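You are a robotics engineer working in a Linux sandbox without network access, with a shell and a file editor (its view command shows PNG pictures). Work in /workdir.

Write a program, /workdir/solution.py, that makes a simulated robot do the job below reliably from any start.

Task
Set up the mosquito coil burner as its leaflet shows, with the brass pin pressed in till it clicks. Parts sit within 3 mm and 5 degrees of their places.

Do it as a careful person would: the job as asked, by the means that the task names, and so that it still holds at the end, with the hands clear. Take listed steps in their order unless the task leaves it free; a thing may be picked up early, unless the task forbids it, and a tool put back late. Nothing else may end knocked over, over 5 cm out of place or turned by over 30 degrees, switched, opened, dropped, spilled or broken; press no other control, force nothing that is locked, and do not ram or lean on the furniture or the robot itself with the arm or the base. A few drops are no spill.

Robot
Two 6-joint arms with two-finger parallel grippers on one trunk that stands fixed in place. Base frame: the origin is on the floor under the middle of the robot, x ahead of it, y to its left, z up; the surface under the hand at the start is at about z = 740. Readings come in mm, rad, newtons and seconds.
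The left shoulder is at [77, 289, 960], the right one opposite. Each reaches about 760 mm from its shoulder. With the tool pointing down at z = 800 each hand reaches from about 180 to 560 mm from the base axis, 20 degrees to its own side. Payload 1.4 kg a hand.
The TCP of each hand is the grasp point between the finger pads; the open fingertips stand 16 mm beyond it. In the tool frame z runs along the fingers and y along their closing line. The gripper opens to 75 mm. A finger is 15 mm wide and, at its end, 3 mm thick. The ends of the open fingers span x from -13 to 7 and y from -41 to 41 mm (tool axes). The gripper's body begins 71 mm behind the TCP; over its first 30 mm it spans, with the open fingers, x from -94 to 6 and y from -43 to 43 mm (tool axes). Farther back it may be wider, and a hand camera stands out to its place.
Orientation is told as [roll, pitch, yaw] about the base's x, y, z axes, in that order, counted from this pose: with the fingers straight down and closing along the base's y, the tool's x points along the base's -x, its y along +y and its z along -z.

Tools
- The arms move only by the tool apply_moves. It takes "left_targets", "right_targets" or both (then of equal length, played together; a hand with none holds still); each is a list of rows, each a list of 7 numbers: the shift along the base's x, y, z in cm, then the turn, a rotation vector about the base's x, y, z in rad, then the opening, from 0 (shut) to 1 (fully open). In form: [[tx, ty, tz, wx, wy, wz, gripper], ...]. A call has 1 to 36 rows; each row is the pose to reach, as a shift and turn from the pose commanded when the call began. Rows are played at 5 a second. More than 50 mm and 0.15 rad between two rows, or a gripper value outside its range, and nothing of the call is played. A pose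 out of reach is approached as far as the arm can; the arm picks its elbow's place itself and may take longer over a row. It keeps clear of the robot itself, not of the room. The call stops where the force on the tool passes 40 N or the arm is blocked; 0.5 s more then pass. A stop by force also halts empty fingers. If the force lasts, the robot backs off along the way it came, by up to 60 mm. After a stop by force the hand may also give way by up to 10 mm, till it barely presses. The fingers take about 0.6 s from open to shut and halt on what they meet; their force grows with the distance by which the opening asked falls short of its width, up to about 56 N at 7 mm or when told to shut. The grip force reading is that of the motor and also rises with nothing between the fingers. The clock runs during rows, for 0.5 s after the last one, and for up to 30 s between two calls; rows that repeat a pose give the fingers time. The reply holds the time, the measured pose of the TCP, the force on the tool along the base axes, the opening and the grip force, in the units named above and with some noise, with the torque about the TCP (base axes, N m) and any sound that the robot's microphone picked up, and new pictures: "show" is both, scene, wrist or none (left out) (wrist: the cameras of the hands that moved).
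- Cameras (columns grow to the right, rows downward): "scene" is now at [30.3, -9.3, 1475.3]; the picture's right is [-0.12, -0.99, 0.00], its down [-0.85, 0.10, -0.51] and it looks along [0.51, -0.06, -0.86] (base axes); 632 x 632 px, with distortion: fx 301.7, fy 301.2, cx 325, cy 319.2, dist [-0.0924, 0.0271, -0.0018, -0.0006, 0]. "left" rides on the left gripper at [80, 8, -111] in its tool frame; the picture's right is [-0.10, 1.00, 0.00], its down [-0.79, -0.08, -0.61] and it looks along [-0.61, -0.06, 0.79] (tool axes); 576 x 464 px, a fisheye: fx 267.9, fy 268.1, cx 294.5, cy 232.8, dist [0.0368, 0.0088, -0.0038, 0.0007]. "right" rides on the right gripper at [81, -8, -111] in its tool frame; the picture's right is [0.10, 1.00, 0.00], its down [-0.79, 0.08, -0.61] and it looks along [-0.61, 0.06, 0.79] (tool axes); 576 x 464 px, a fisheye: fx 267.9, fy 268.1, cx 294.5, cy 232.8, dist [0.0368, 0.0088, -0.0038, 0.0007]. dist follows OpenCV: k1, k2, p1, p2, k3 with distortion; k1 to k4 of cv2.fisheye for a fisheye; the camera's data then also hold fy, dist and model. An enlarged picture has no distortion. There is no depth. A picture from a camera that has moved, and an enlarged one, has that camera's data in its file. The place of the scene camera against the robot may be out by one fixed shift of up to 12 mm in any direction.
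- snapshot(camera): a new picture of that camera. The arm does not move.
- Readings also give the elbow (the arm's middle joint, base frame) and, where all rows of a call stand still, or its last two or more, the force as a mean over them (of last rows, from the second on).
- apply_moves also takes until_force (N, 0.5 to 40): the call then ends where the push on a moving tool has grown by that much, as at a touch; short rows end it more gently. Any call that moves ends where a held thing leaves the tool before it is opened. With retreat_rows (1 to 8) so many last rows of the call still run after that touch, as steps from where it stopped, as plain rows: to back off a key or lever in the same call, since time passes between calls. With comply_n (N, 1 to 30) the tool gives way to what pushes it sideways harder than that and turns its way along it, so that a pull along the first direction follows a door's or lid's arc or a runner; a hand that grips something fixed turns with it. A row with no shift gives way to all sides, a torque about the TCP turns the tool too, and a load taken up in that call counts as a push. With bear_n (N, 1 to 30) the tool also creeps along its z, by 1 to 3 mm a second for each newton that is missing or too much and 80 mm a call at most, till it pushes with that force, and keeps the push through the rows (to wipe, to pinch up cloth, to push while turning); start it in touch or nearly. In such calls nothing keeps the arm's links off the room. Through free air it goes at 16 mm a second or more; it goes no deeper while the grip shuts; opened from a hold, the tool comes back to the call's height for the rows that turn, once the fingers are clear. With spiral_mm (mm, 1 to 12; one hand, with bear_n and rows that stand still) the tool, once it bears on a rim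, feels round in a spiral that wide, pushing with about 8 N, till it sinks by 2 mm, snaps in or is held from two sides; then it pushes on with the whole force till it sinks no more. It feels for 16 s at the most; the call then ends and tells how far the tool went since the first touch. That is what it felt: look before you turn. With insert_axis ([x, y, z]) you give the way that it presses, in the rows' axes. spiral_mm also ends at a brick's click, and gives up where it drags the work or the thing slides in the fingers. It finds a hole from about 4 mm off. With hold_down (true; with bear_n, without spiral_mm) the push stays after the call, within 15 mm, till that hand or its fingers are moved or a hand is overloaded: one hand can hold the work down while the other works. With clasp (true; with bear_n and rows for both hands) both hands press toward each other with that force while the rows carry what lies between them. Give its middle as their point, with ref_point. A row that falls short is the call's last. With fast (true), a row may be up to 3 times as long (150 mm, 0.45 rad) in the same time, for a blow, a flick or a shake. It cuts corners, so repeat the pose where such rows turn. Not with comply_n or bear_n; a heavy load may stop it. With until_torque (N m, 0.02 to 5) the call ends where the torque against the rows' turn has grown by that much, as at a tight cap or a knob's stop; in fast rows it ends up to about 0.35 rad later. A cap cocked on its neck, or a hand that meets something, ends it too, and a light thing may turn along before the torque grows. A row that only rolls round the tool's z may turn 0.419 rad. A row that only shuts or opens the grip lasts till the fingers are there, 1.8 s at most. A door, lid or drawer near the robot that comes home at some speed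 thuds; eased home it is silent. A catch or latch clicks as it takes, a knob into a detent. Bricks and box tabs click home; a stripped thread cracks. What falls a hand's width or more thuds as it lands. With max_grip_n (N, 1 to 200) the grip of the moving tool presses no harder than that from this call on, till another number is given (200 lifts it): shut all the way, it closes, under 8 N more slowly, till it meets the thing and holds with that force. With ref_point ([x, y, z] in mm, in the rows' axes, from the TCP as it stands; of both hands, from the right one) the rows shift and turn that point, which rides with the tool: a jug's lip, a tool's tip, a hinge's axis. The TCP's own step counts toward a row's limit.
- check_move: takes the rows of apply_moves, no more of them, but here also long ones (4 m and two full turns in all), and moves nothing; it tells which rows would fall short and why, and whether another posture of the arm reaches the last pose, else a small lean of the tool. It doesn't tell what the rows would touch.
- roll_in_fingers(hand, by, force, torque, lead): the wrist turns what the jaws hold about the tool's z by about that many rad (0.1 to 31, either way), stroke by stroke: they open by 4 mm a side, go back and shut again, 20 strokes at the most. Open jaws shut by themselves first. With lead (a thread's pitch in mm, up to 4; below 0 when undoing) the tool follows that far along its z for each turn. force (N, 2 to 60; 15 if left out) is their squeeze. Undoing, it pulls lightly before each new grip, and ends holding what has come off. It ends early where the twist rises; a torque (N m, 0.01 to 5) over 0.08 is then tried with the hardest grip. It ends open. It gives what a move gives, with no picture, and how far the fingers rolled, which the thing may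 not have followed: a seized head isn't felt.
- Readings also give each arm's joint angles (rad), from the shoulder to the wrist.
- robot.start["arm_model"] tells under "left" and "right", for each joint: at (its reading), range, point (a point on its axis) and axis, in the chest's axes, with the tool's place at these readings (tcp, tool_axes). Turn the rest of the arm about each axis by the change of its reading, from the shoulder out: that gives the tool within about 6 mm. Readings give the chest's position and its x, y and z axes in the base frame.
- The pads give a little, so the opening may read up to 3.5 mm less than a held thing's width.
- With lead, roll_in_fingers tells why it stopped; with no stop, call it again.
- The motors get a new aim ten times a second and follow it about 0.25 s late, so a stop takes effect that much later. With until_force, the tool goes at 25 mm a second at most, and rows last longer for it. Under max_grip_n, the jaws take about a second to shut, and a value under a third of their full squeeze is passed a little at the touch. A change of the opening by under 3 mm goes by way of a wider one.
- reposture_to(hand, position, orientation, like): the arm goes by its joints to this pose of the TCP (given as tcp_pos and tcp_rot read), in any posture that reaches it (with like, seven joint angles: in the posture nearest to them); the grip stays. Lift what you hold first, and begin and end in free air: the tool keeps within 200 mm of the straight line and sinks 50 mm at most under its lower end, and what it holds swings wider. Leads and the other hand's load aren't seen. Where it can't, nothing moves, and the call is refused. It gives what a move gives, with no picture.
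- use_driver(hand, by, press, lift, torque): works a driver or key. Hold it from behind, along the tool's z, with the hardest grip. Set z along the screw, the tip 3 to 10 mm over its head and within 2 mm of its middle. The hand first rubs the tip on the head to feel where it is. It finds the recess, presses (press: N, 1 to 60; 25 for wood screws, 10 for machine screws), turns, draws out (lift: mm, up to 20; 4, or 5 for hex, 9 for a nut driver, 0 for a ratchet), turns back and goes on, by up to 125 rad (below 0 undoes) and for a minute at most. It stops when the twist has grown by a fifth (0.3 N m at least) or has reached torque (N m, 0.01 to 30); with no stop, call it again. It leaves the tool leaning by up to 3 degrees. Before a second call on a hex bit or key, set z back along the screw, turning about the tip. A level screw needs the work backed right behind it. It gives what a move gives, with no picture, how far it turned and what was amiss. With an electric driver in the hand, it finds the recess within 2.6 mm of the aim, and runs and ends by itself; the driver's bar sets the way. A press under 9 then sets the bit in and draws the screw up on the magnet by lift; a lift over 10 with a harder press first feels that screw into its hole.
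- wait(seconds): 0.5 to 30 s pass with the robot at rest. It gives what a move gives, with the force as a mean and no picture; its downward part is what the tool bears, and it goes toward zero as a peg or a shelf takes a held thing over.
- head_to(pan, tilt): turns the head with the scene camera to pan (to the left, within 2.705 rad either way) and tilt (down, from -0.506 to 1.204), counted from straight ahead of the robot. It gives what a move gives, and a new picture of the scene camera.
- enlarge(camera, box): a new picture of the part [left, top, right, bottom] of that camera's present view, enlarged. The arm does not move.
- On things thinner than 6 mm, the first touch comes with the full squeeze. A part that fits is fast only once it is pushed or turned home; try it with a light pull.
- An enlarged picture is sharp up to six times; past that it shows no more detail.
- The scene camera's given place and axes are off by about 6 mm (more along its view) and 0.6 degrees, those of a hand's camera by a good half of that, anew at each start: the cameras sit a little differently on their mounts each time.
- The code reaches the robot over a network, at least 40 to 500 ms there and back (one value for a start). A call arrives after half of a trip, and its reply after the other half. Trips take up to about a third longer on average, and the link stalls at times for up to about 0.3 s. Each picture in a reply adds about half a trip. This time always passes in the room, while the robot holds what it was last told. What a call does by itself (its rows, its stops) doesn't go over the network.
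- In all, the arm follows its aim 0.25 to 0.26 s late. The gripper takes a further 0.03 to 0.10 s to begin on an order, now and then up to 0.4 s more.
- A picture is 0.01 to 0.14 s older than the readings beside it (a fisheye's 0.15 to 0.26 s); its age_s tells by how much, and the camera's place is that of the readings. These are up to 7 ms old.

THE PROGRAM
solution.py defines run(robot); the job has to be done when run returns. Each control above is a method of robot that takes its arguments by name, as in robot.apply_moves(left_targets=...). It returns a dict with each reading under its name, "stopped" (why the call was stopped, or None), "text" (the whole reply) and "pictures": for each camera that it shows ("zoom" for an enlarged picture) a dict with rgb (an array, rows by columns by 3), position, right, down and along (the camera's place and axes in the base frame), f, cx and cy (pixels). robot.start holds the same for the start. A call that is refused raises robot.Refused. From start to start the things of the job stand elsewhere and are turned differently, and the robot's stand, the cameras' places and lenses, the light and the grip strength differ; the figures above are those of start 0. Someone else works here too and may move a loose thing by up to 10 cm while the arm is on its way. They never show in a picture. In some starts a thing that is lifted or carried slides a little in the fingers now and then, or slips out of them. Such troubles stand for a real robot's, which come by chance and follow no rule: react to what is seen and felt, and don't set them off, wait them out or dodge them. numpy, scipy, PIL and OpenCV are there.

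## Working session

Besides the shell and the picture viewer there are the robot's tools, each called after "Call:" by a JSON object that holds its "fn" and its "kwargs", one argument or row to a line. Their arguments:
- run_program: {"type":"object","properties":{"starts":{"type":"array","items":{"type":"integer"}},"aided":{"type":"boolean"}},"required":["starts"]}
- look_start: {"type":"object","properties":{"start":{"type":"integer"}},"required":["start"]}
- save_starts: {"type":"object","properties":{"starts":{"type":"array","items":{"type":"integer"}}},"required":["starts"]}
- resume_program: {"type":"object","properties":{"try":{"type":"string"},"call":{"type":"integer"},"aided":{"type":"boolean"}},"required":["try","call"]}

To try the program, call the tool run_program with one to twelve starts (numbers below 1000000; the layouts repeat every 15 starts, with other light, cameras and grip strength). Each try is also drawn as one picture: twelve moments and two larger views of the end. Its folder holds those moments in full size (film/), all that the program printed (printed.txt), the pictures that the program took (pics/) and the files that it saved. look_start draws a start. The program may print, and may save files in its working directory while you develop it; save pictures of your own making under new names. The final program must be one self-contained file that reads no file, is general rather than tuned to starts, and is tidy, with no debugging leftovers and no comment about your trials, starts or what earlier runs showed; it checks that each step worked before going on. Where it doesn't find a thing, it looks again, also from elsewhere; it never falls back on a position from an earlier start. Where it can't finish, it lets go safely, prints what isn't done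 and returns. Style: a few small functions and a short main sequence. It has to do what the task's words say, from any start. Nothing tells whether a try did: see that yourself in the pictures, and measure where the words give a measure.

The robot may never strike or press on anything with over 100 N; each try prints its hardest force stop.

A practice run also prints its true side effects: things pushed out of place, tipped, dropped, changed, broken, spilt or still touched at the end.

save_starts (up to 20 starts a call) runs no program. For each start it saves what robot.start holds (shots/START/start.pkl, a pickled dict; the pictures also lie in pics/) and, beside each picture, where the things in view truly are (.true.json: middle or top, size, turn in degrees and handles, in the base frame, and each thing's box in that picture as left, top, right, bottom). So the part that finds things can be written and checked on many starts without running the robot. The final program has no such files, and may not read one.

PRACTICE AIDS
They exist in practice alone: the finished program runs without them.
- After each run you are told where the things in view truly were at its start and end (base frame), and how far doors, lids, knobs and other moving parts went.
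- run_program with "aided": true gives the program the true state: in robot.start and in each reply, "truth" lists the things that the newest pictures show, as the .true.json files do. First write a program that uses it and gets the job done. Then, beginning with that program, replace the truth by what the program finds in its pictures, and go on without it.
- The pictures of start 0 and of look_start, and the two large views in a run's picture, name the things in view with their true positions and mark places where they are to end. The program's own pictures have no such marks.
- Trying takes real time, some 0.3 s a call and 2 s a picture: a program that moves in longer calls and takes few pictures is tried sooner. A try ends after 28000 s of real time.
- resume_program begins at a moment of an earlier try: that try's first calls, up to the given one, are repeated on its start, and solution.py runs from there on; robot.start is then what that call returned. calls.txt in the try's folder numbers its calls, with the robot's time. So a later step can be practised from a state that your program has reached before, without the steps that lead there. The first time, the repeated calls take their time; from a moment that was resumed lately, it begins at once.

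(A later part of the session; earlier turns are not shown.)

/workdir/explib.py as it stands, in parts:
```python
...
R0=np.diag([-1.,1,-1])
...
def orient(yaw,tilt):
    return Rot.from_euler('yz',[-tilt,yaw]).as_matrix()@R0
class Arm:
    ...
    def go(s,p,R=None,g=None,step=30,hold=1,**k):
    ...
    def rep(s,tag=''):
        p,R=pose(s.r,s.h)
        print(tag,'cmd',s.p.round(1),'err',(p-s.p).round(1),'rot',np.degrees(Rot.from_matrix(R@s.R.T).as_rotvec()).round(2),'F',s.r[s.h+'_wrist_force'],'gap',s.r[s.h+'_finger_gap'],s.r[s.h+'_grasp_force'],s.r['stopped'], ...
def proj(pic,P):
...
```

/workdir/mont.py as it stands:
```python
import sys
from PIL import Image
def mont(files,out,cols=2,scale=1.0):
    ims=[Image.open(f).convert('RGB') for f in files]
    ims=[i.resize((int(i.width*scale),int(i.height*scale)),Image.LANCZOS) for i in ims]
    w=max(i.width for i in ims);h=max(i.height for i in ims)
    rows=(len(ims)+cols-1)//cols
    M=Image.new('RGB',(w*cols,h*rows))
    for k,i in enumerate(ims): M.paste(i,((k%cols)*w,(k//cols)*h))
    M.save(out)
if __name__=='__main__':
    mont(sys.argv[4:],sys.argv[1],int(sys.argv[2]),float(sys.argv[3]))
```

```bash
cd /workdir; cat runs/003_start0/printed.txt | head -46; ls runs/003_start0/pics; cat runs/003_start0/calls.txt | head -20 | cut -c1-300; python3 mont.py tmp/a.png 3 0.8 $(ls runs/003_start0/pics/*.png | grep -v 000_ | head -12)
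```

```text
/workdir/runs/003_start0
L cmd [260. 460. 960.] err [-1.4  0.2  1.2] rot [0.42 0.01 0.4 ] F [-1.2, -1.1, -0.1] gap 75.0 0.0 None t 3.4
coil pin cmd [ 311. -145.  901.] err [1.9 0.3 2.9] rot [ 0.3   0.05 -0.47] F [0.3, -0.2, 0.7] gap 75.0 0.2 None t 6.5
coil pin cmd [ 311. -145.  816.] err [3.4 2.1 3.3] rot [ 0.57 -0.39 -0.41] F [0.2, 0.0, 1.1] gap 75.0 0.0 None t 9.4
burner dish cmd [ 513. -100.  896.] err [-36.3  -7.3  -1.1] rot [ 0.54 -0.89  1.91] F [-2.8, -1.2, -1.3] gap 75.0 0.1 None t 14.4
burner dish cmd [ 513. -100.  816.] err [-42.1  -9.8  -6.3] rot [-0.3   0.93  1.85] F [1.9, 1.6, -1.0] gap 75.0 0.0 None t 17.4
 cmd [ 514. -100.  816.] err [-43.5 -10.3  -6.4] rot [-0.35  1.04  1.85] F [0.1, 0.3, 0.4] gap 75.0 0.1 None t 18.7
 cmd [ 515. -100.  816.] err [-42.3  -9.4  -4.2] rot [-0.16  0.62  1.85] F [-3.5, -2.1, -1.0] gap 75.0 0.1 None t 19.7
 cmd [ 516. -100.  816.] err [-41.1  -8.5  -2.3] rot [0.06 0.15 1.9 ] F [-1.2, 0.3, 0.0] gap 75.0 0.1 None t 20.6
 cmd [ 517. -100.  816.] err [-38.   -7.    3.7] rot [ 0.39 -0.58  1.79] F [-1.8, -0.4, 0.1] gap 75.0 0.2 None t 21.5
 cmd [ 518. -100.  816.] err [-38.6  -7.3   4.3] rot [ 0.39 -0.58  1.79] F [-4.7, -1.6, -0.2] gap 75.0 0.0 None t 22.4
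 cmd [ 519. -100.  816.] err [-38.4  -6.8   4.7] rot [ 0.39 -0.58  1.79] F [-2.7, -1.2, -0.1] gap 75.0 0.1 None t 23.4
 cmd [ 518. -100.  816.] err [-37.3  -6.8   4.7] rot [ 0.39 -0.58  1.79] F [-1.9, -0.7, 0.1] gap 75.0 0.1 None t 24.3
 cmd [ 517. -100.  816.] err [-35.6  -6.8   4.7] rot [ 0.49 -0.79  1.73] F [0.4, -0.2, 0.6] gap 75.0 0.1 None t 25.2
 cmd [ 516. -100.  816.] err [-37.6  -7.7   2.3] rot [ 0.22 -0.21  1.79] F [2.1, 0.6, -0.2] gap 75.0 0.1 None t 26.1
 cmd [ 515. -100.  816.] err [-37.7  -8.1   0.6] rot [0.06 0.15 1.79] F [2.4, 0.2, -0.2] gap 75.0 0.0 None t 27.0
 cmd [ 514. -100.  816.] err [-40.   -9.6  -3.8] rot [-0.18  0.67  1.79] F [1.3, 1.6, 0.4] gap 75.0 0.0 None t 27.9
 cmd [ 513. -100.  816.] err [-39.1  -9.6  -3.9] rot [-0.18  0.67  1.79] F [2.1, 0.7, -0.6] gap 75.0 0.0 None t 28.8
 cmd [513. -99. 816.] err [-39.5 -10.2  -4. ] rot [-0.23  0.78  1.79] F [-0.3, -0.2, -0.4] gap 75.0 0.0 None t 29.7
 cmd [513. -98. 816.] err [-39.2 -10.7  -4. ] rot [-0.18  0.67  1.9 ] F [1.4, 0.3, 0.0] gap 75.0 0.0 None t 30.6
 cmd [513. -97. 816.] err [-39.8 -11.1  -4.1] rot [-0.23  0.78  1.9 ] F [-1.7, -0.4, -0.3] gap 75.0 0.0 None t 31.5
 cmd [513. -96. 816.] err [-39.8 -11.9  -3.9] rot [-0.18  0.67  1.85] F [-1.5, -0.7, -0.5] gap 75.0 0.1 None t 32.5
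 cmd [513. -95. 816.] err [-39.6 -11.9  -3.5] rot [-0.14  0.57  1.79] F [-1.6, -1.4, -0.1] gap 75.0 0.0 None t 33.4
 cmd [513. -94. 816.] err [-38.3 -12.2  -2. ] rot [-0.02  0.31  1.79] F [-1.5, -0.2, 0.7] gap 75.0 0.0 None t 34.3
 cmd [513. -95. 816.] err [-38.2 -11.2  -2. ] rot [-0.02  0.31  1.79] F [-1.7, -0.4, -0.1] gap 75.0 0.0 None t 35.2
 cmd [513. -96. 816.] err [-37.6  -9.6  -1.7] rot [0.06 0.15 1.79] F [3.4, 1.4, -1.5] gap 75.0 0.0 None t 36.2
 cmd [513. -97. 816.] err [-37.5  -9.5  -1.8] rot [0.06 0.15 1.79] F [2.7, 1.7, -0.5] gap 75.0 0.0 None t 37.1
 cmd [513. -98. 816.] err [-38.6  -9.3  -2.9] rot [-0.11  0.52  1.79] F [1.9, 0.4, 1.7] gap 75.0 0.0 None t 38.0
 cmd [513. -99. 816.] err [-38.8  -9.   -3.3] rot [-0.11  0.52  1.67] F [2.1, 1.1, 1.3] gap 75.0 0.1 None t 39.0
 cmd [ 513. -100.  816.] err [-40.7  -9.4  -6.5] rot [-0.28  0.88  1.67] F [2.1, 1.8, -0.4] gap 75.0 0.0 None t 39.9
 cmd [ 513. -100.  817.] err [-41.   -9.8  -7.4] rot [-0.3   0.93  1.56] F [0.6, 0.7, -1.0] gap 75.0 0.1 None t 40.8
 cmd [ 513. -100.  818.] err [-41.4  -9.6  -8.4] rot [-0.35  1.04  1.67] F [0.5, -0.3, -1.0] gap 75.0 0.0 None t 41.7
 cmd [ 513. -100.  819.] err [-40.9  -9.6  -9.1] rot [-0.3   0.93  1.56] F [1.5, 1.1, -0.5] gap 75.0 0.1 None t 42.6
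 cmd [ 513. -100.  820.] err [-41.1  -9.9 -10. ] rot [-0.35  1.04  1.56] F [0.7, 0.0, -0.2] gap 75.0 0.1 None t 43.5
 cmd [ 513. -100.  821.] err [-41.8 -10.2 -10.1] rot [-0.4   1.14  1.56] F [-2.1, -0.4, -1.2] gap 75.0 0.1 None t 44.5
 cmd [ 513. -100.  822.] err [-41.4  -9.8 -10.6] rot [-0.35  1.04  1.67] F [0.9, 0.5, -0.3] gap 75.0 0.1 None t 45.4
 cmd [ 513. -100.  821.] err [-41.1  -9.7  -9.6] rot [-0.3   0.93  1.56] F [1.5, 0.3, -0.5] gap 75.0 0.0 None t 46.3
 cmd [ 513. -100.  820.] err [-41.5  -9.2  -8.5] rot [-0.35  0.91  1.67] F [1.5, -0.1, -0.4] gap 75.0 0.1 None t 47.2
 cmd [ 513. -100.  819.] err [-40.7  -9.7  -7.1] rot [-0.28  0.88  1.62] F [1.7, 1.8, 0.1] gap 75.0 0.1 None t 48.1
 cmd [ 513. -100.  818.] err [-40.9  -9.7  -6.4] rot [-0.33  0.99  1.62] F [1.6, 0.6, 0.3] gap 75.0 0.1 None t 49.0
 cmd [ 513. -100.  817.] err [-41.1  -9.5  -5.4] rot [-0.3   0.93  1.67] F [0.6, 0.6, -0.2] gap 75.0 0.0 None t 49.9
 cmd [ 513. -100.  816.] err [-40.   -9.5  -4.5] rot [-0.18  0.67  1.56] F [1.4, 0.0, 0.3] gap 75.0 0.0 None t 50.8
mosquito coil cmd [ 512. -266.  918.] err [-35.7  -8.4  -4.2] rot [-0.21  0.39  1.08] F [2.5, 0.1, -0.2] gap 75.0 0.0 None t 55.6
mosquito coil cmd [ 512. -266.  818.] err [-34.2  -8.    9.1] rot [-0.09 -0.99  1.2 ] F [0.5, -0.8, -0.1] gap 75.0 0.1 None t 58.9
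time: 60.9
left_tcp_pos: [260.8, 462.0, 961.7]
000_left.json
000_left.png
000_right.json
000_right.png
000_scene.json
000_scene.png
004_right.json
004_right.png
005_zoom.json
005_zoom.png
007_right.json
007_right.png
008_zoom.json
008_zoom.png
012_right.json
012_right.png
013_zoom.json
013_zoom.png
016_right.json
016_right.png
017_zoom.json
017_zoom.png
063_right.json
063_right.png
064_zoom.json
064_zoom.png
066_right.json
066_right.png
067_zoom.json
067_zoom.png
070_zoom.json
070_zoom.png
1 3.4 s apply_moves
2 5.3 s apply_moves
3 6.5 s apply_moves
4 6.7 s enlarge
5 8.3 s apply_moves
6 9.4 s apply_moves
7 9.7 s enlarge
8 11.3 s apply_moves
9 13.3 s apply_moves
10 14.4 s apply_moves
11 14.7 s enlarge
12 16.3 s apply_moves
13 17.4 s apply_moves
14 17.7 s enlarge
15 18.7 s apply_moves
16 19.7 s apply_moves
17 20.6 s apply_moves
18 21.5 s apply_moves
19 22.4 s apply_moves
20 23.4 s apply_moves
```

View /workdir/tmp/a.png

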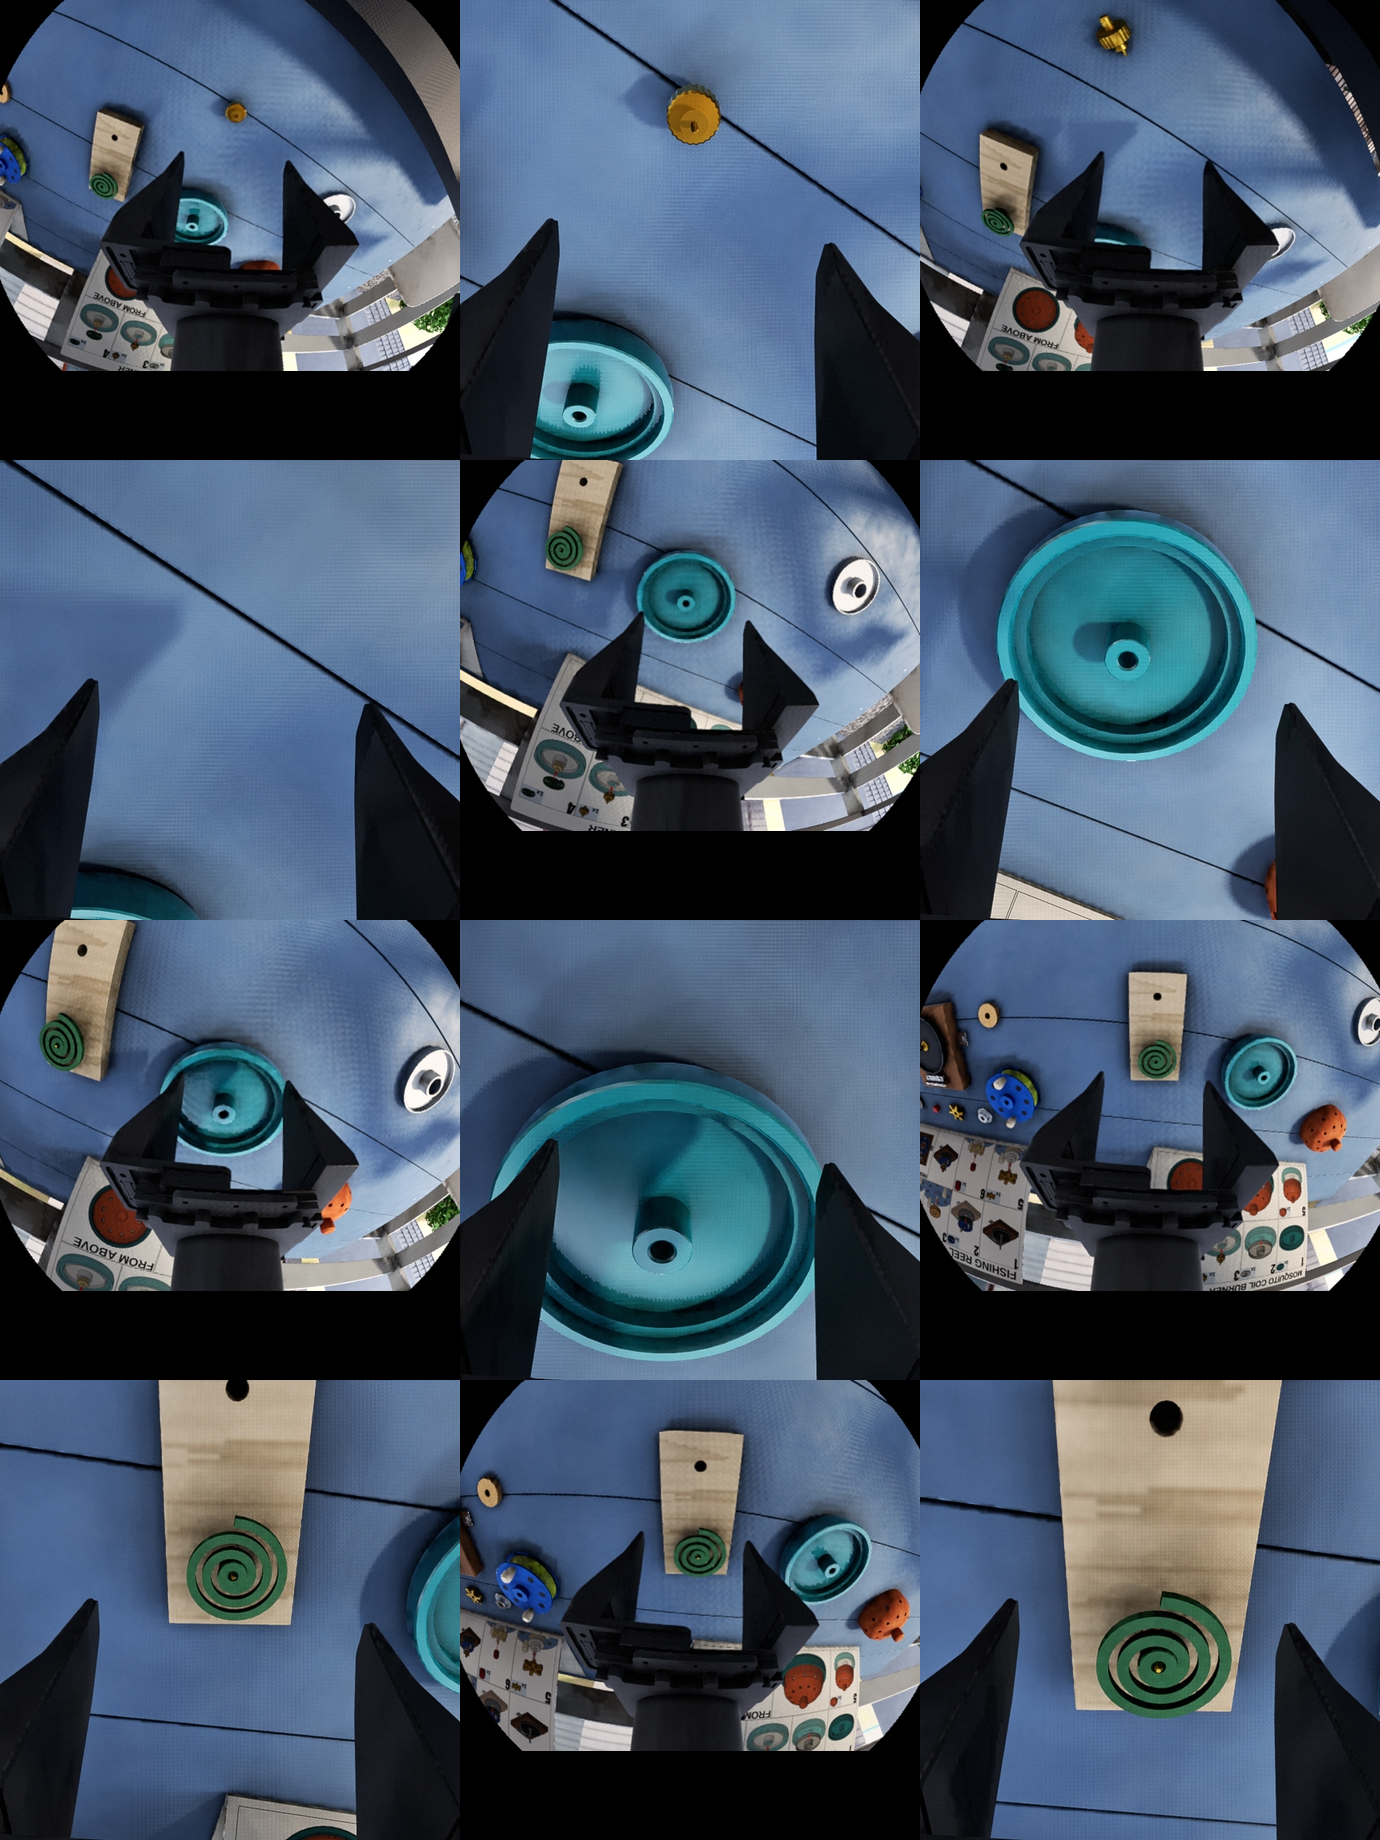

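```bash
cd /workdir; cat >> explib.py <<'E'
def rodr(a,t):
    K=np.array([[0,-a[2],a[1]],[a[2],0,-a[0]],[-a[1],a[0],0]])
    return np.eye(3)+np.sin(t)*K+(1-np.cos(t))*K@K
class Kin:
    def __init__(s,start,h):
        m=start['arm_model'][h]; u=[0,1,3,4,5,6]; s.u=u
        s.at=np.array(m['at'])[u]; s.rng=np.array(m['range'])[u]
        c=np.array(start['chest position'])
        s.pt=np.array(m['point'])[u]+c; s.ax=np.array(m['axis'])[u]; s.ax/=np.linalg.norm(s.ax,axis=1)[:,None]
        s.tcp=np.array(m['tcp'])+c; s.R=Rot.from_matrix(np.array(m['tool_axes']).T).as_matrix()
    def fk(s,q,jac=False):
        R=np.eye(3);t=np.zeros(3);P=[];A=[]
        for p,a,d in zip(s.pt,s.ax,q-s.at):
            P.append(R@p+t);A.append(R@a)
            Q=rodr(a,d); t=R@(p-Q@p)+t; R=R@Q
        p=R@s.tcp+t
        if jac:
            A=np.array(A);return p,R@s.R,np.vstack([np.cross(A,p-np.array(P)).T,A.T])
        return p,R@s.R
    def ik(s,p,R,q=None,lim=True):
        q=s.at.copy() if q is None else q.copy()
        W=np.array([1,1,1,200,200,200.])
        for i in range(60):
            p1,R1,J=s.fk(q,True)
            e=np.r_[p-p1,Rot.from_matrix(R@R1.T).as_rotvec()]*W
            if np.linalg.norm(e)<0.01:break
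            J=J*W[:,None]
            dq=np.linalg.solve(J.T@J+25*np.eye(6),J.T@e)
            q=q+dq*min(1,0.4/np.abs(dq).max())
            if lim:q=np.clip(q,s.rng[:,0],s.rng[:,1])
        return q,np.linalg.norm(e)
E
python3 - <<'E'
from explib import *
st=pickle.load(open('shots/0/start.pkl','rb'))
K=Kin(st,'right')
print(K.fk(np.array([0.066, 0.796, 0.991, 1.368, 1.574, -0.028])))
for z in (760,790,820,860,900):
  for t in (-45,-30,0,10,20,30,40,50,60):
    ok=[]
    for r in range(100,800,10):
        q,e=K.ik(np.array([60+r,-300,z]),orient(0,np.radians(t)))
        if e<0.5: ok.append((r,q))
    print(z,t,(ok[0][0],ok[-1][0],ok[-1][1].round(2)) if ok else None)
E
```

```text
(array([ 472.6627287 , -274.58143773,  911.01831879]), array([[-0.99549542, -0.09386392, -0.01335773],
       [-0.09381678,  0.99558098, -0.00411457],
       [ 0.01368492, -0.00284286, -0.99990232]]))
760 -45 (100, 280, array([0.  , 1.26, 1.14, 1.52, 1.57, 0.  ]))
760 -30 (100, 350, array([0.  , 1.28, 0.9 , 1.49, 1.57, 0.  ]))
760 0 (100, 490, array([0.  , 1.45, 0.33, 1.36, 1.57, 0.  ]))
760 10 (100, 530, array([0.  , 1.39, 0.44, 1.14, 1.57, 0.  ]))
760 20 (140, 570, array([0.  , 1.35, 0.53, 0.92, 1.57, 0.  ]))
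760 30 (190, 610, array([0.  , 1.35, 0.58, 0.69, 1.57, 0.  ]))
760 40 (230, 650, array([0.  , 1.39, 0.56, 0.49, 1.57, 0.  ]))
760 50 (260, 690, array([0.  , 1.51, 0.4 , 0.35, 1.57, 0.  ]))
760 60 (320, 720, array([0.  , 1.61, 0.32, 0.16, 1.57, 0.  ]))
790 -45 (100, 270, array([0.  , 1.15, 1.25, 1.53, 1.57, 0.  ]))
790 -30 (100, 340, array([0.  , 1.16, 1.01, 1.49, 1.57, 0.  ]))
790 0 (100, 480, array([0.  , 1.27, 0.58, 1.3 , 1.57, 0.  ]))
790 10 (100, 520, array([0.  , 1.24, 0.61, 1.11, 1.57, 0.  ]))
790 20 (110, 570, array([0.  , 1.35, 0.42, 1.03, 1.57, 0.  ]))
790 30 (170, 610, array([0.  , 1.32, 0.51, 0.79, 1.57, 0.  ]))
790 40 (220, 650, array([0.  , 1.35, 0.52, 0.57, 1.57, 0.  ]))
790 50 (260, 690, array([0.  , 1.46, 0.39, 0.41, 1.57, 0.  ]))
790 60 (290, 720, array([0.  , 1.51, 0.42, 0.17, 1.57, 0.  ]))
820 -45 (100, 250, array([0.  , 1.01, 1.4 , 1.52, 1.57, 0.  ]))
820 -30 (100, 330, array([0.  , 1.06, 1.09, 1.52, 1.57, 0.  ]))
820 0 (100, 480, array([0.  , 1.28, 0.43, 1.43, 1.57, 0.  ]))
820 10 (100, 520, array([0.  , 1.25, 0.48, 1.24, 1.57, 0.  ]))
820 20 (100, 560, array([0.  , 1.21, 0.57, 1.01, 1.57, 0.  ]))
820 30 (100, 610, array([0.  , 1.37, 0.3 , 0.95, 1.57, 0.  ]))
820 40 (190, 650, array([0.  , 1.35, 0.4 , 0.69, 1.57, 0.  ]))
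820 50 (250, 690, array([0.  , 1.48, 0.24, 0.55, 1.57, 0.  ]))
820 60 (290, 720, array([0.  , 1.45, 0.41, 0.23, 1.57, 0.  ]))
860 -45 (100, 220, array([0.  , 0.82, 1.59, 1.52, 1.57, 0.  ]))
860 -30 (100, 300, array([0.  , 0.86, 1.29, 1.51, 1.57, 0.  ]))
860 0 (100, 470, array([0.  , 1.2 , 0.44, 1.5 , 1.57, 0.  ]))
860 10 (100, 510, array([0.  , 1.17, 0.48, 1.32, 1.57, 0.  ]))
860 20 (100, 550, array([0.  , 1.13, 0.57, 1.09, 1.57, 0.  ]))
860 30 (100, 600, array([0.  , 1.24, 0.39, 0.99, 1.57, 0.  ]))
860 40 (110, 640, array([0.  , 1.22, 0.5 , 0.72, 1.57, 0.  ]))
860 50 (160, 680, array([0.  , 1.27, 0.5 , 0.5 , 1.57, 0.  ]))
860 60 (270, 710, array([0.  , 1.28, 0.61, 0.21, 1.57, 0.  ]))
900 -45 (100, 180, array([0.  , 0.61, 1.79, 1.54, 1.57, 0.  ]))
900 -30 (100, 260, array([0.  , 0.65, 1.5 , 1.52, 1.57, 0.  ]))
900 0 (100, 450, array([0.  , 1.02, 0.61, 1.5 , 1.57, 0.  ]))
900 10 (100, 500, array([0.  , 1.16, 0.33, 1.48, 1.57, 0.  ]))
900 20 (100, 540, array([0.  , 1.09, 0.49, 1.22, 1.57, 0.  ]))
900 30 (100, 590, array([0.  , 1.24, 0.24, 1.14, 1.57, 0.  ]))
900 40 (100, 630, array([0.  , 1.15, 0.48, 0.81, 1.57, 0.  ]))
900 50 (140, 670, array([0.  , 1.17, 0.53, 0.56, 1.57, 0.  ]))
900 60 (180, 710, array([0.  , 1.28, 0.44, 0.37, 1.57, 0.  ]))
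```

```bash
cd /workdir; python3 - <<'E'
from PIL import Image
im=Image.open('runs/003_start0/pics/007_right.png').crop((200,0,290,90)).resize((630,630),Image.BICUBIC); im.save('tmp/c.png')
E
python3 mont.py tmp/a.png 2 1 tmp/c.png runs/003_start0/pics/070_zoom.png
```

```text
(no output)
```

View /workdir/tmp/a.png

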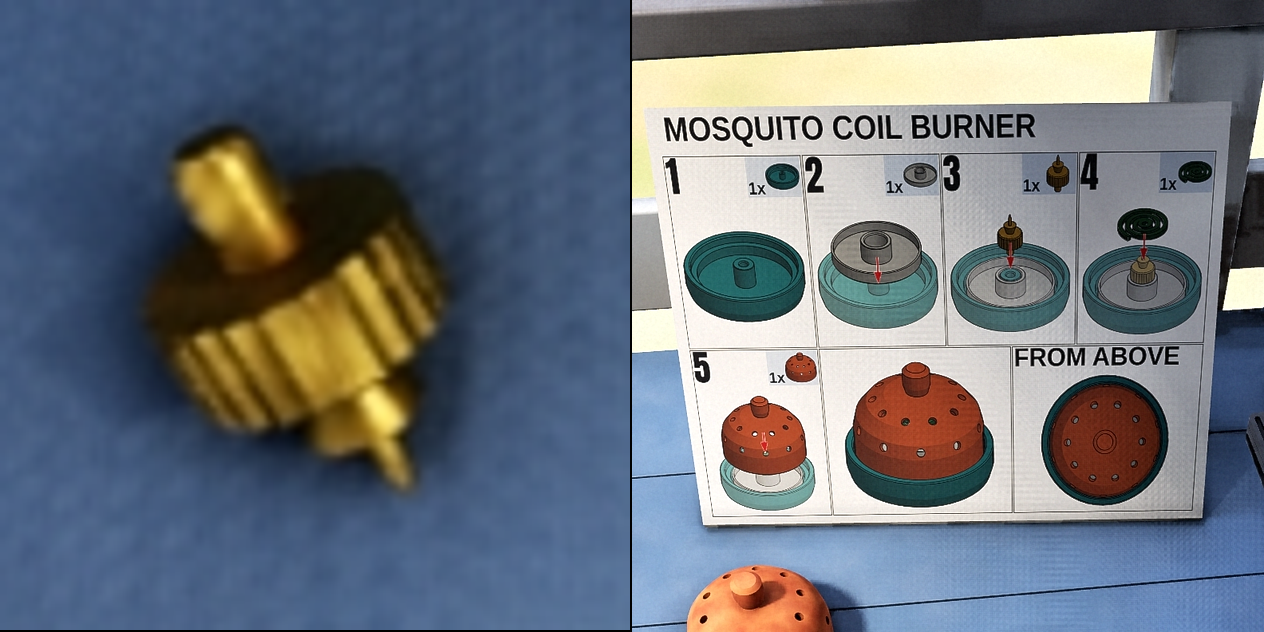

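```bash
cd /workdir; cat > solution.py <<'E'
import sys; sys.path.insert(0,'/workdir')
from explib import *
def run(robot):
    T={t['name']:np.array(t['centre']) for t in robot.start['truth']}
    arms={h:Arm(robot,h) for h in ('left','right')}
    base={'left':np.array([60,300]),'right':np.array([60,-300])}
    log=[];pics=[]
    def sync(h,p,R):
        A=arms[h]
        A.r=robot.reposture_to(hand=h,position=[float(x) for x in p],orientation=[float(x) for x in Rot.from_matrix(R@R0.T).as_euler('xyz')]);A.p,A.R=np.array(p,float),R;A.rep('sync')
    sync('left',[260,460,960],orient(0.3,0)); sync('right',[260,-460,960],orient(-0.3,0))
    def shots(A,tag,n,rad):
        r=A.go(A.p,show='wrist'); A.rep(tag)
        for t in r.get('truth',[]): T[t['name']]=np.array(t['centre'])
        pic=r['pictures'][A.h]; c=proj(pic,T[n])[0]; w=max(48,rad*268/np.linalg.norm(T[n]-pic['position'])+22)
        z=robot.enlarge(camera=A.h,box=[int(c[0]-w),int(c[1]-w),int(c[0]+w),int(c[1]+w)])
        pics.append((n,A.h,r,z))
    for n,h,dz,rad in [('coil pin','right',35,20),('burner dish','left',45,63),('mosquito coil','right',25,28),('ash pan','left',35,47),('burner cover','left',60,55)]:
        A=arms[h]; K=Kin(robot.start,h)
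        first=True
        for t in (5,25,45,58):
            p=T[n]; yaw=np.arctan2(p[1]-base[h][1],p[0]-60)
            R=orient(yaw,np.radians(t)); q=p+[0,0,dz+(10 if t>40 else 0)]
            if n=='burner cover': q=q-[40*np.cos(yaw),40*np.sin(yaw),0]
            if K.ik(q,R)[1]>0.5: continue
            if first:
                A.go(q+[-40,0,100],R); shots(A,n,n,rad); first=False
                p=T[n]; q=p+[0,0,dz+(10 if t>40 else 0)]
                if n=='burner cover': q=q-[40*np.cos(yaw),40*np.sin(yaw),0]
            A.go(q,R); shots(A,n,n,rad)
            if n=='burner dish' and t==25:
                for ax in range(3):
                    for sg in (1,-1,-1,1):
                        for i in range(8):
                            d=np.zeros(3);d[ax]=sg*1.0
                            r=A.go(A.p+d,hold=0);log.append((A.p,A.R,r))
        A.go(A.p+[-50,0,120])
        s=1 if h=='left' else -1
        A.go([260,460*s,960],orient(0.3*s,0))
    pickle.dump((robot.start,log,pics),open('data.pkl','wb'))
E
```

```text
(no output)
```

Call:
{"fn": "run_program", "kwargs": {
  "starts": [4],
  "aided": true
}}

```text
start 4: the program crashed; ended at 138 s after 130 calls; force stops 0; side effects: none; picture: runs/004_start4/film.png
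truly, at the start (base frame, mm): burner dish middle [359.0, 15.0, 756.0], turned -29.0 degrees; ash pan middle [502.0, 179.0, 750.0], turned -92.0 degrees; mosquito coil middle [606.0, -127.0, 778.0], turned -98.0 degrees; burner cover middle [660.0, 184.0, 780.0], turned -33.0 degrees; coil pin middle [496.0, -214.0, 761.0], turned -71.0 degrees; new drag disc middle [470.0, -430.0, 744.0], turned -90.0 degrees; reel spool middle [610.0, -405.0, 765.0], turned -90.0 degrees
truly, at the end (base frame, mm): burner dish middle [359.0, 15.0, 756.0], turned -29.0 degrees; ash pan middle [502.0, 179.0, 750.0], turned -92.0 degrees; mosquito coil middle [606.0, -127.0, 778.0], turned -98.0 degrees; burner cover middle [660.0, 184.0, 780.0], turned -33.0 degrees; coil pin middle [496.0, -214.0, 761.0], turned -71.0 degrees; coil rest middle [572.0, -122.0, 761.0], turned -98.0 degrees; new drag disc middle [470.0, -430.0, 744.0], turned -90.0 degrees; reel spool middle [610.0, -405.0, 765.0], turned -90.0 degrees
sync cmd [260. 460. 960.] err [-1.8 -1.7 -0.1] rot [ 0.16  0.47 -0.69] F [0.5, -0.1, 0.4] gap 75.0 0.0 None t 1.0
sync cmd [ 260. -460.  960.] err [ 0.4 -0.3  4. ] rot [-0.63 -0.11  0.46] F [0.4, -0.2, 0.3] gap 75.0 0.1 None t 2.1
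coil pin cmd [ 456. -214.  896.] err [ 0.1 -1.1  3.6] rot [ 0.21 -0.76  0.25] F [-1.2, -0.7, 0.1] gap 75.0 0.0 None t 6.4
coil pin cmd [ 496. -214.  796.] err [-3.6  3.4  4.1] rot [0.08 0.21 0.14] F [-1.8, -0.7, -0.2] gap 75.0 0.0 None t 9.8
coil pin cmd [ 496. -214.  796.] err [-1.2  1.2 -4.7] rot [-0.05  0.83 -0.22] F [1.2, 0.0, -1.5] gap 75.0 0.1 None t 13.1
coil pin cmd [ 496. -214.  806.] err [-1.8  0.8 -6.1] rot [-0.05  0.89 -0.21] F [1.3, 0.0, -1.2] gap 75.0 0.0 None t 16.4
coil pin cmd [ 496. -214.  806.] err [1.3 1.3 3.9] rot [ 0.05 -0.26 -0.16] F [0.0, 0.1, 0.1] gap 75.0 0.1 None t 19.5
burner dish cmd [319.  15. 901.] err [-0.6 -0.5  1.7] rot [-0.99 -0.22  0.54] F [-1.4, 2.5, -0.2] gap 75.0 0.1 None t 30.4
burner dish cmd [359.  15. 801.] err [ 0.3 -0.2  4.5] rot [-0.47 -0.25  0.24] F [-0.6, 0.5, 0.5] gap 75.0 0.1 None t 33.9
burner dish cmd [359.  15. 801.] err [-0.8  1.3 -4.1] rot [0.83 0.34 0.31] F [0.7, -1.1, -0.7] gap 75.0 0.0 None t 37.2
burner dish cmd [359.  15. 811.] err [-0.5  0.  -4.2] rot [0.76 0.5  0.23] F [0.4, -0.8, -0.7] gap 75.0 0.0 None t 134.7
burner dish cmd [359.  15. 811.] err [ 4.  -2.8  6.8] rot [-0.27 -0.67  0.41] F [0.1, -0.6, 0.0] gap 75.0 0.0 None t 137.7
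Traceback (most recent call last):
  File "solution.py", line 30, in run
    A.go(q,R); shots(A,n,n,rad)
               ~~~~~^^^^^^^^^^^
  File "solution.py", line 16, in shots
    z=robot.enlarge(camera=A.h,box=[int(c[0]-w),int(c[1]-w),int(c[0]+w),int(c[1]+w)])
Refused: -36 is not a number from 0 to 464
```

```bash
cd /workdir; sed -i 's|z=robot.enlarge(camera=A.h,box=.*|c=np.clip(c,[w,w],[576-w,464-w]);z=robot.enlarge(camera=A.h,box=[int(c[0]-w),int(c[1]-w),int(c[0]+w),int(c[1]+w)])|; s|w=max(48,rad\*268/np.linalg.norm(T\[n\]-pic\[.position.\])+22)|w=min(200,max(48,rad*268/np.linalg.norm(T[n]-pic["position"])+22))|' solution.py; grep -n "w=" solution.py
```

```text
13:        r=A.go(A.p,show='wrist'); A.rep(tag)
15:        pic=r['pictures'][A.h]; c=proj(pic,T[n])[0]; w=min(200,max(48,rad*268/np.linalg.norm(T[n]-pic["position"])+22))
22:            p=T[n]; yaw=np.arctan2(p[1]-base[h][1],p[0]-60)
```

Call:
{"fn": "run_program", "kwargs": {
  "starts": [4],
  "aided": true
}}

```text
start 4: the program ran to its end; ended at 205 s after 177 calls; force stops 2, the hardest at 49 N; side effects: none; picture: runs/005_start4/film.png
truly, at the start (base frame, mm): burner dish middle [359.0, 15.0, 756.0], turned -29.0 degrees; ash pan middle [502.0, 179.0, 750.0], turned -92.0 degrees; mosquito coil middle [606.0, -127.0, 778.0], turned -98.0 degrees; burner cover middle [660.0, 184.0, 780.0], turned -33.0 degrees; coil pin middle [496.0, -214.0, 761.0], turned -71.0 degrees; new drag disc middle [470.0, -430.0, 744.0], turned -90.0 degrees; reel spool middle [610.0, -405.0, 765.0], turned -90.0 degrees
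truly, at the end (base frame, mm): burner dish middle [298.0, 72.0, 756.0], turned -28.0 degrees; ash pan middle [502.0, 179.0, 750.0], turned -92.0 degrees; mosquito coil middle [614.0, -130.0, 778.0], turned -97.0 degrees; burner cover middle [660.0, 184.0, 780.0], turned -33.0 degrees; coil pin middle [496.0, -214.0, 761.0], turned -71.0 degrees; new drag disc middle [470.0, -430.0, 744.0], turned -90.0 degrees; reel spool middle [610.0, -405.0, 765.0], turned -90.0 degrees; coil rest middle [580.0, -126.0, 761.0], turned -96.0 degrees
.05  0.89 -0.27] F [0.9, 0.5, -0.1] gap 75.0 0.0 None t 16.4
coil pin cmd [ 496. -214.  806.] err [3.9 1.8 6. ] rot [ 0.33 -0.62 -0.22] F [-0.5, 0.5, 0.8] gap 75.0 0.0 None t 19.5
burner dish cmd [319.  15. 901.] err [ 0.4 -0.6  1.8] rot [-0.79 -0.26  0.39] F [-0.7, 2.0, -1.5] gap 75.0 0.1 None t 30.4
burner dish cmd [359.  15. 801.] err [-0.5  0.4  3.7] rot [-0.19 -0.03  0.07] F [-0.4, -0.2, 1.0] gap 75.0 0.0 None t 33.9
burner dish cmd [298.  72. 801.] err [-1.7  2.2 -3.1] rot [0.64 0.52 0.5 ] F [0.3, -1.2, -0.2] gap 75.0 0.1 None t 37.1
burner dish cmd [298.  72. 811.] err [ 0.   0.  -3.1] rot [0.8  0.3  0.36] F [0.0, -0.5, -1.4] gap 75.0 0.1 None t 133.7
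burner dish cmd [298.  72. 811.] err [ 3.  -1.6  2.8] rot [-0.16 -0.38  0.3 ] F [-0.5, -0.9, 1.6] gap 75.0 0.1 None t 136.8
mosquito coil cmd [ 566. -127.  903.] err [ 0.2 -0.6  5. ] rot [ 0.68 -0.61 -0.46] F [-2.3, -1.0, -1.3] gap 75.0 0.1 None t 144.8
mosquito coil cmd [ 606. -127.  803.] err [-3.   0.1  4.2] rot [-0.01  0.02 -0.16] F [-2.5, -0.3, -0.1] gap 75.0 0.0 None t 148.2
mosquito coil cmd [ 606. -127.  813.] err [-0.7  0.7 -8.6] rot [-0.26  0.84 -0.22] F [1.9, 1.3, -0.9] gap 75.0 0.0 None t 151.5
mosquito coil cmd [ 606. -127.  813.] err [ -2.6   0.1 -11.6] rot [-0.42  1.33 -0.28] F [1.1, 0.3, -0.9] gap 75.0 0.0 None t 154.6
ash pan cmd [462. 179. 885.] err [ -12.5 -331.8  -87.7] rot [-36.27 -46.11 -50.8 ] F [0.7, -0.8, 0.3] gap 75.0 0.3 None t 165.2
ash pan cmd [502. 179. 785.] err [   5.3 -354.1    4.5] rot [-38.89 -50.78 -48.23] F [-12.1, 10.0, 30.0] gap 75.0 0.1 None t 168.6
ash pan cmd [502. 179. 785.] err [   7.6 -352.4   16.8] rot [-23.93 -36.91 -48.24] F [-1.8, 0.9, 2.4] gap 75.0 0.1 None t 171.4
ash pan cmd [502. 179. 795.] err [  16.6 -360.5   46.4] rot [ -7.96 -45.2  -49.39] F [-4.3, 3.7, 8.0] gap 75.0 0.0 None t 174.8
ash pan cmd [502. 179. 795.] err [  10.1 -367.5   70.2] rot [  1.82 -53.05 -46.42] F [-6.8, 2.3, 10.7] gap 75.0 0.0 None t 177.9
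burner cover cmd [580.7 191.6 940. ] err [   7.5 -353.3   13.2] rot [-21.33 -39.92 -48.63] F [-2.9, 2.8, -0.4] gap 75.0 0.1 None t 188.7
burner cover cmd [620.7 191.6 840. ] err [  13.6 -358.8   37. ] rot [-21.8  -43.3  -48.95] F [-6.3, 4.2, 3.4] gap 75.0 0.1 None t 192.1
burner cover cmd [620.7 191.6 850. ] err [   7.2 -352.   -12.6] rot [ -3.9  -40.6  -51.16] F [4.1, -2.4, -1.3] gap 75.0 0.1 None t 195.5
burner cover cmd [620.7 191.6 850. ] err [   9.5 -355.2   19. ] rot [  6.54 -45.42 -48.62] F [1.5, -0.6, 0.3] gap 75.0 0.1 None t 198.6
```

```bash
cd /workdir; sed -n 120,145p runs/005_start4/calls.txt | tr '\n' ';'; python3 - <<'E'
from explib import *
from PIL import Image
st,log,pics=pickle.load(open('runs/005_start4/data.pkl','rb'))
for i,(n,h,r,z) in enumerate(pics):
    Image.fromarray(z['pictures']['zoom']['rgb']).save(f'tmp/z{i}.png')
    print(i,n,r[h+'_joint angles'],z['pictures']['zoom']['f'])
K=Kin(st,'left');q=None
for k,(p,R,r) in enumerate(log):
    q,e=K.ik(p,R,q); qm=np.array(r['left_joint angles'])[K.u]
    if k%2==1:print(k,p,((qm-q)*1000).round(0),(np.array(r['left_tcp_pos'])-p).round(1),(K.fk(qm)[0]-r['left_tcp_pos']).round(1))
E
python3 mont.py tmp/a.png 3 0.85 tmp/z{2,3,4,7,8,9,11,12,13}.png
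```

```text
120 127.1 s apply_moves;121 128.0 s apply_moves;122 129.0 s apply_moves;123 130.0 s apply_moves;124 130.9 s apply_moves;125 132.5 s apply_moves;126 133.7 s apply_moves;127 134.1 s enlarge;128 135.6 s apply_moves;129 136.8 s apply_moves;130 137.1 s enlarge;131 138.5 s apply_moves;132 139.4 s apply_moves;133 143.6 s apply_moves;134 144.8 s apply_moves;135 145.2 s enlarge;136 147.0 s apply_moves;137 148.2 s apply_moves;138 148.7 s enlarge;139 150.4 s apply_moves;140 151.5 s apply_moves;141 151.9 s enlarge;142 153.4 s apply_moves;143 154.6 s apply_moves;144 155.0 s enlarge;145 157.1 s apply_moves;0 coil pin [0.209, 0.627, 0.0, 1.309, 1.105, 1.569, 0.012] 1464.5
1 coil pin [0.202, 0.901, 0.0, 1.236, 0.923, 1.569, 0.005] 1363.5
2 coil pin [0.197, 0.641, 0.0, 1.775, 0.307, 1.571, 0.005] 1280.9
3 coil pin [0.199, 0.48, 0.0, 2.189, -0.295, 1.574, 0.007] 1199.5
4 coil pin [0.197, 0.48, 0.0, 2.388, -0.752, 1.574, 0.007] 1042.0
5 burner dish [0.826, 0.543, 0.0, 1.426, 1.073, 1.571, 0.072] 768.4
6 burner dish [0.761, 0.77, 0.0, 1.456, 0.826, 1.569, 0.0] 401.3
7 burner dish [0.764, 0.272, 0.0, 2.328, 0.12, 1.576, 0.009] 485.9
8 burner dish [0.77, 0.134, 0.0, 2.667, -0.429, 1.585, 0.005] 416.0
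9 burner dish [0.764, 0.213, 0.0, 2.864, -0.955, 1.578, 0.002] 375.0
10 mosquito coil [0.328, 0.848, 0.0, 0.93, 0.915, 1.576, 0.028] 1193.8
11 mosquito coil [0.309, 1.122, 0.0, 0.812, 0.771, 1.574, 0.005] 1004.3
12 mosquito coil [0.309, 0.85, 0.0, 1.487, 0.035, 1.576, 0.005] 942.7
13 mosquito coil [0.309, 0.805, 0.0, 1.761, -0.412, 1.576, 0.003] 925.9
14 ash pan [0.791, 0.908, 0.0, 1.648, -0.457, 1.248, -0.264] 315.5
15 ash pan [0.742, 1.105, 0.0, 1.354, -0.456, 1.215, -0.239] 316.1
16 ash pan [0.749, 1.068, 0.0, 1.388, -0.471, 1.267, -0.229] 439.6
17 ash pan [0.778, 1.084, 0.0, 1.527, -0.956, 1.344, -0.393] 321.1
18 ash pan [0.805, 1.182, 0.0, 1.529, -1.306, 1.36, -0.527] 325.7
19 burner cover [0.658, 1.038, 0.0, 0.817, 0.11, 1.248, -0.241] 325.9
20 burner cover [0.618, 1.417, 0.0, 0.412, 0.084, 1.21, -0.262] 311.6
21 burner cover [0.634, 1.316, 0.0, 0.935, -0.506, 1.255, -0.403] 470.3
22 burner cover [0.642, 1.325, 0.0, 1.016, -0.815, 1.269, -0.504] 439.0
1 [300.  72. 801.] [ 4.  4.  6. -0.  7.  9.] [-2.9  2.3 -2.9] [ 0.5 -0.5  0.2]
3 [302.  72. 801.] [ 2. -0. 12. -2.  7.  8.] [-3.7  3.4 -3.1] [ 0.6 -0.3  0.4]
5 [304.  72. 801.] [ 2. -5. 13. -4.  6.  7.] [-2.9  2.9 -1.6] [ 0.2 -0.2  0.1]
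7 [306.  72. 801.] [-1. -9. 13. -6.  4.  4.] [-1.4  2.1  0. ] [0.2 0.1 0.2]
9 [304.  72. 801.] [-1. -5.  6. -4.  4.  2.] [0.3 1.3 0.2] [-0.3  0.1 -0. ]
11 [302.  72. 801.] [-5. -0. -2. -2.  2. -1.] [1.9 0.6 0.1] [ 0.5 -0.1  0.5]
13 [300.  72. 801.] [-7.  4. -8. -1.  0. -5.] [3.6 0.3 0.2] [ 0.3 -0.2  0.4]
15 [298.  72. 801.] [-7.  9. -5.  1.  0. -7.] [ 1.6  1.5 -1.7] [0.6 0.1 0.2]
17 [296.  72. 801.] [-6. 13. -8.  5. -2. -9.] [ 1.4  1.4 -2.3] [-0.1  0.1 -0.3]
19 [294.  72. 801.] [-7. 15. -7.  5. -4. -9.] [ 1.   1.5 -2.6] [ 0.   0.5 -0.6]
21 [292.  72. 801.] [ -7.  15.  -8.   6.  -6. -10.] [ 0.7  1.7 -3. ] [ 0.1  0.1 -0.2]
23 [290.  72. 801.] [ -6.  17.  -9.   8.  -6. -10.] [ 0.5  1.5 -3.2] [-0.1  0.1 -0.2]
25 [292.  72. 801.] [-5. 12. -3.  6. -6. -6.] [-1.1  2.  -3.3] [ 0.2  0.3 -0.1]
27 [294.  72. 801.] [-0.  8.  3.  3. -4. -4.] [-2.7  2.4 -3.5] [ 0.2 -0.4  0.2]
29 [296.  72. 801.] [ 1.  3.  9.  1. -2.  1.] [-4.1  2.9 -3.1] [ 0.2 -0.2 -0.2]
31 [298.  72. 801.] [ 2. -1. 12. -2. -2.  3.] [-4.1  2.4 -2.5] [ 0.3 -0.2  0.2]
33 [298.  74. 801.] [ 2.  3.  6. -0.  0.  6.] [-2.8  1.6 -2.1] [ 0.2 -0.2 -0.2]
35 [298.  76. 801.] [ 2.  5. -0.  1.  2.  6.] [-1.5  0.8 -1.9] [ 0.4 -0.3  0.2]
37 [298.  78. 801.] [ 1. 10. -6.  3.  4.  6.] [-0.2  0.4 -2. ] [ 0.6 -0.4  0.3]
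39 [298.  80. 801.] [ 3. 14. -8.  4.  4.  8.] [-0.4  0.1 -2.6] [ 0.1 -0.4 -0. ]
41 [298.  78. 801.] [-0. 10. -2.  3.  4.  3.] [-0.8  1.6 -2.6] [ 0.2 -0.1 -0. ]
43 [298.  76. 801.] [-4.  5.  4.  1.  2. -1.] [-1.   3.5 -2.6] [ 0.2 -0.2 -0. ]
45 [298.  74. 801.] [-3.  1. 10. -0.  0. -5.] [-1.9  4.  -2.5] [-0.2 -0.2 -0.1]
47 [298.  72. 801.] [-5. -3. 12. -2. -2. -7.] [-1.9  4.6 -2.3] [ 0.2 -0.7  0.6]
49 [298.  70. 801.] [-5. -5. 13. -3. -2. -7.] [-2.3  3.4 -1.3] [0.9 0.2 0.2]
51 [298.  68. 801.] [ -6. -10.  14.  -5.  -6.  -9.] [-0.9  3.2  0.2] [-0.2 -0.3 -0.1]
53 [298.  66. 801.] [ -5. -11.  13.  -7.  -6. -10.] [-0.8  2.3  0.4] [ 0.4 -0.1  0.4]
55 [298.  64. 801.] [ -6.  -8.  12.  -8.  -8. -10.] [-0.4  2.5  0.2] [ 0.  -0.5  0.1]
57 [298.  66. 801.] [-1. -5.  6. -6. -6. -6.] [-0.3  0.4  0.4] [ 0.  -0.5  0.2]
59 [298.  68. 801.] [-3. -1.  2. -4. -6. -2.] [ 0.3 -0.8  0.5] [ 0.   0.5 -0.4]
61 [298.  70. 801.] [ 1.  4. -4. -2. -4.  2.] [ 0.6 -2.3  0.7] [-0.   0.2 -0.6]
63 [298.  72. 801.] [ 4.  6. -8. -1. -2.  5.] [ 0.8 -3.   0.3] [-0.1 -0.2 -0. ]
65 [298.  72. 803.] [ 2. 12. -6. -8. -2.  5.] [ 0.9 -2.6 -1.5] [-0.1  0.2 -0.4]
67 [298.  72. 805.] [-0. 14. -3. -9. -2.  5.] [ 0.5 -1.4 -2.9] [ 0.1  0.2 -0.2]
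69 [298.  72. 807.] [-0. 12. -0. -7. -2.  5.] [-0.2 -0.8 -2.8] [-0.2  0.5 -0.4]
71 [298.  72. 809.] [-0. 14.  3. -9. -2.  5.] [-1.  -0.1 -4.1] [-0.2  0.5 -0.3]
73 [298.  72. 807.] [-0.  8. -0. -0. -2.  5.] [-1.   0.  -2.1] [-0.2  0.4 -0.3]
75 [298.  72. 805.] [-0.  2. -3.  5. -2.  5.] [-0.6 -0.2 -0.3] [ 0.1 -0.   0.1]
77 [298.  72. 803.] [-0. -2. -5.  6. -2.  5.] [ 0.1 -1.   1.5] [ 0.1  0.1 -0.1]
79 [298.  72. 801.] [-0. -8. -5.  6. -2.  5.] [ 0.7 -1.8  3.5] [ 0.4  0.  -0. ]
81 [298.  72. 799.] [-0. -9. -6.  5. -2.  5.] [ 0.9 -2.2  3.9] [ 0.8 -0.1  0.1]
83 [298.  72. 797.] [-0. -9. -7.  7. -2.  5.] [ 1.3 -2.3  3.7] [0.2 0.2 0.1]
85 [298.  72. 795.] [ -0. -10.  -4.   7.  -2.   5.] [ 1.1 -1.8  4.1] [-0.2  0.2 -0.5]
87 [298.  72. 793.] [  4. -10.  -5.   7.   0.   7.] [ 0.5 -2.8  4.4] [-0.3  0.4 -0.6]
89 [298.  72. 795.] [-0. -6. -2. -1. -2.  5.] [ 1.3 -2.3  2.4] [-0.1  0.4  0. ]
91 [298.  72. 797.] [-0.  0.  0. -9. -2.  5.] [ 1.1 -2.1  0.5] [-0.   0.4 -0.2]
93 [298.  72. 799.] [-0.  5.  3. -7. -2.  5.] [-0.3  0.1 -1.7] [-0.3 -0.2 -0. ]
95 [298.  72. 801.] [-0. 11.  6. -9. -2.  5.] [-1.4  0.7 -3.7] [-0.4  0.3 -0.5]
```

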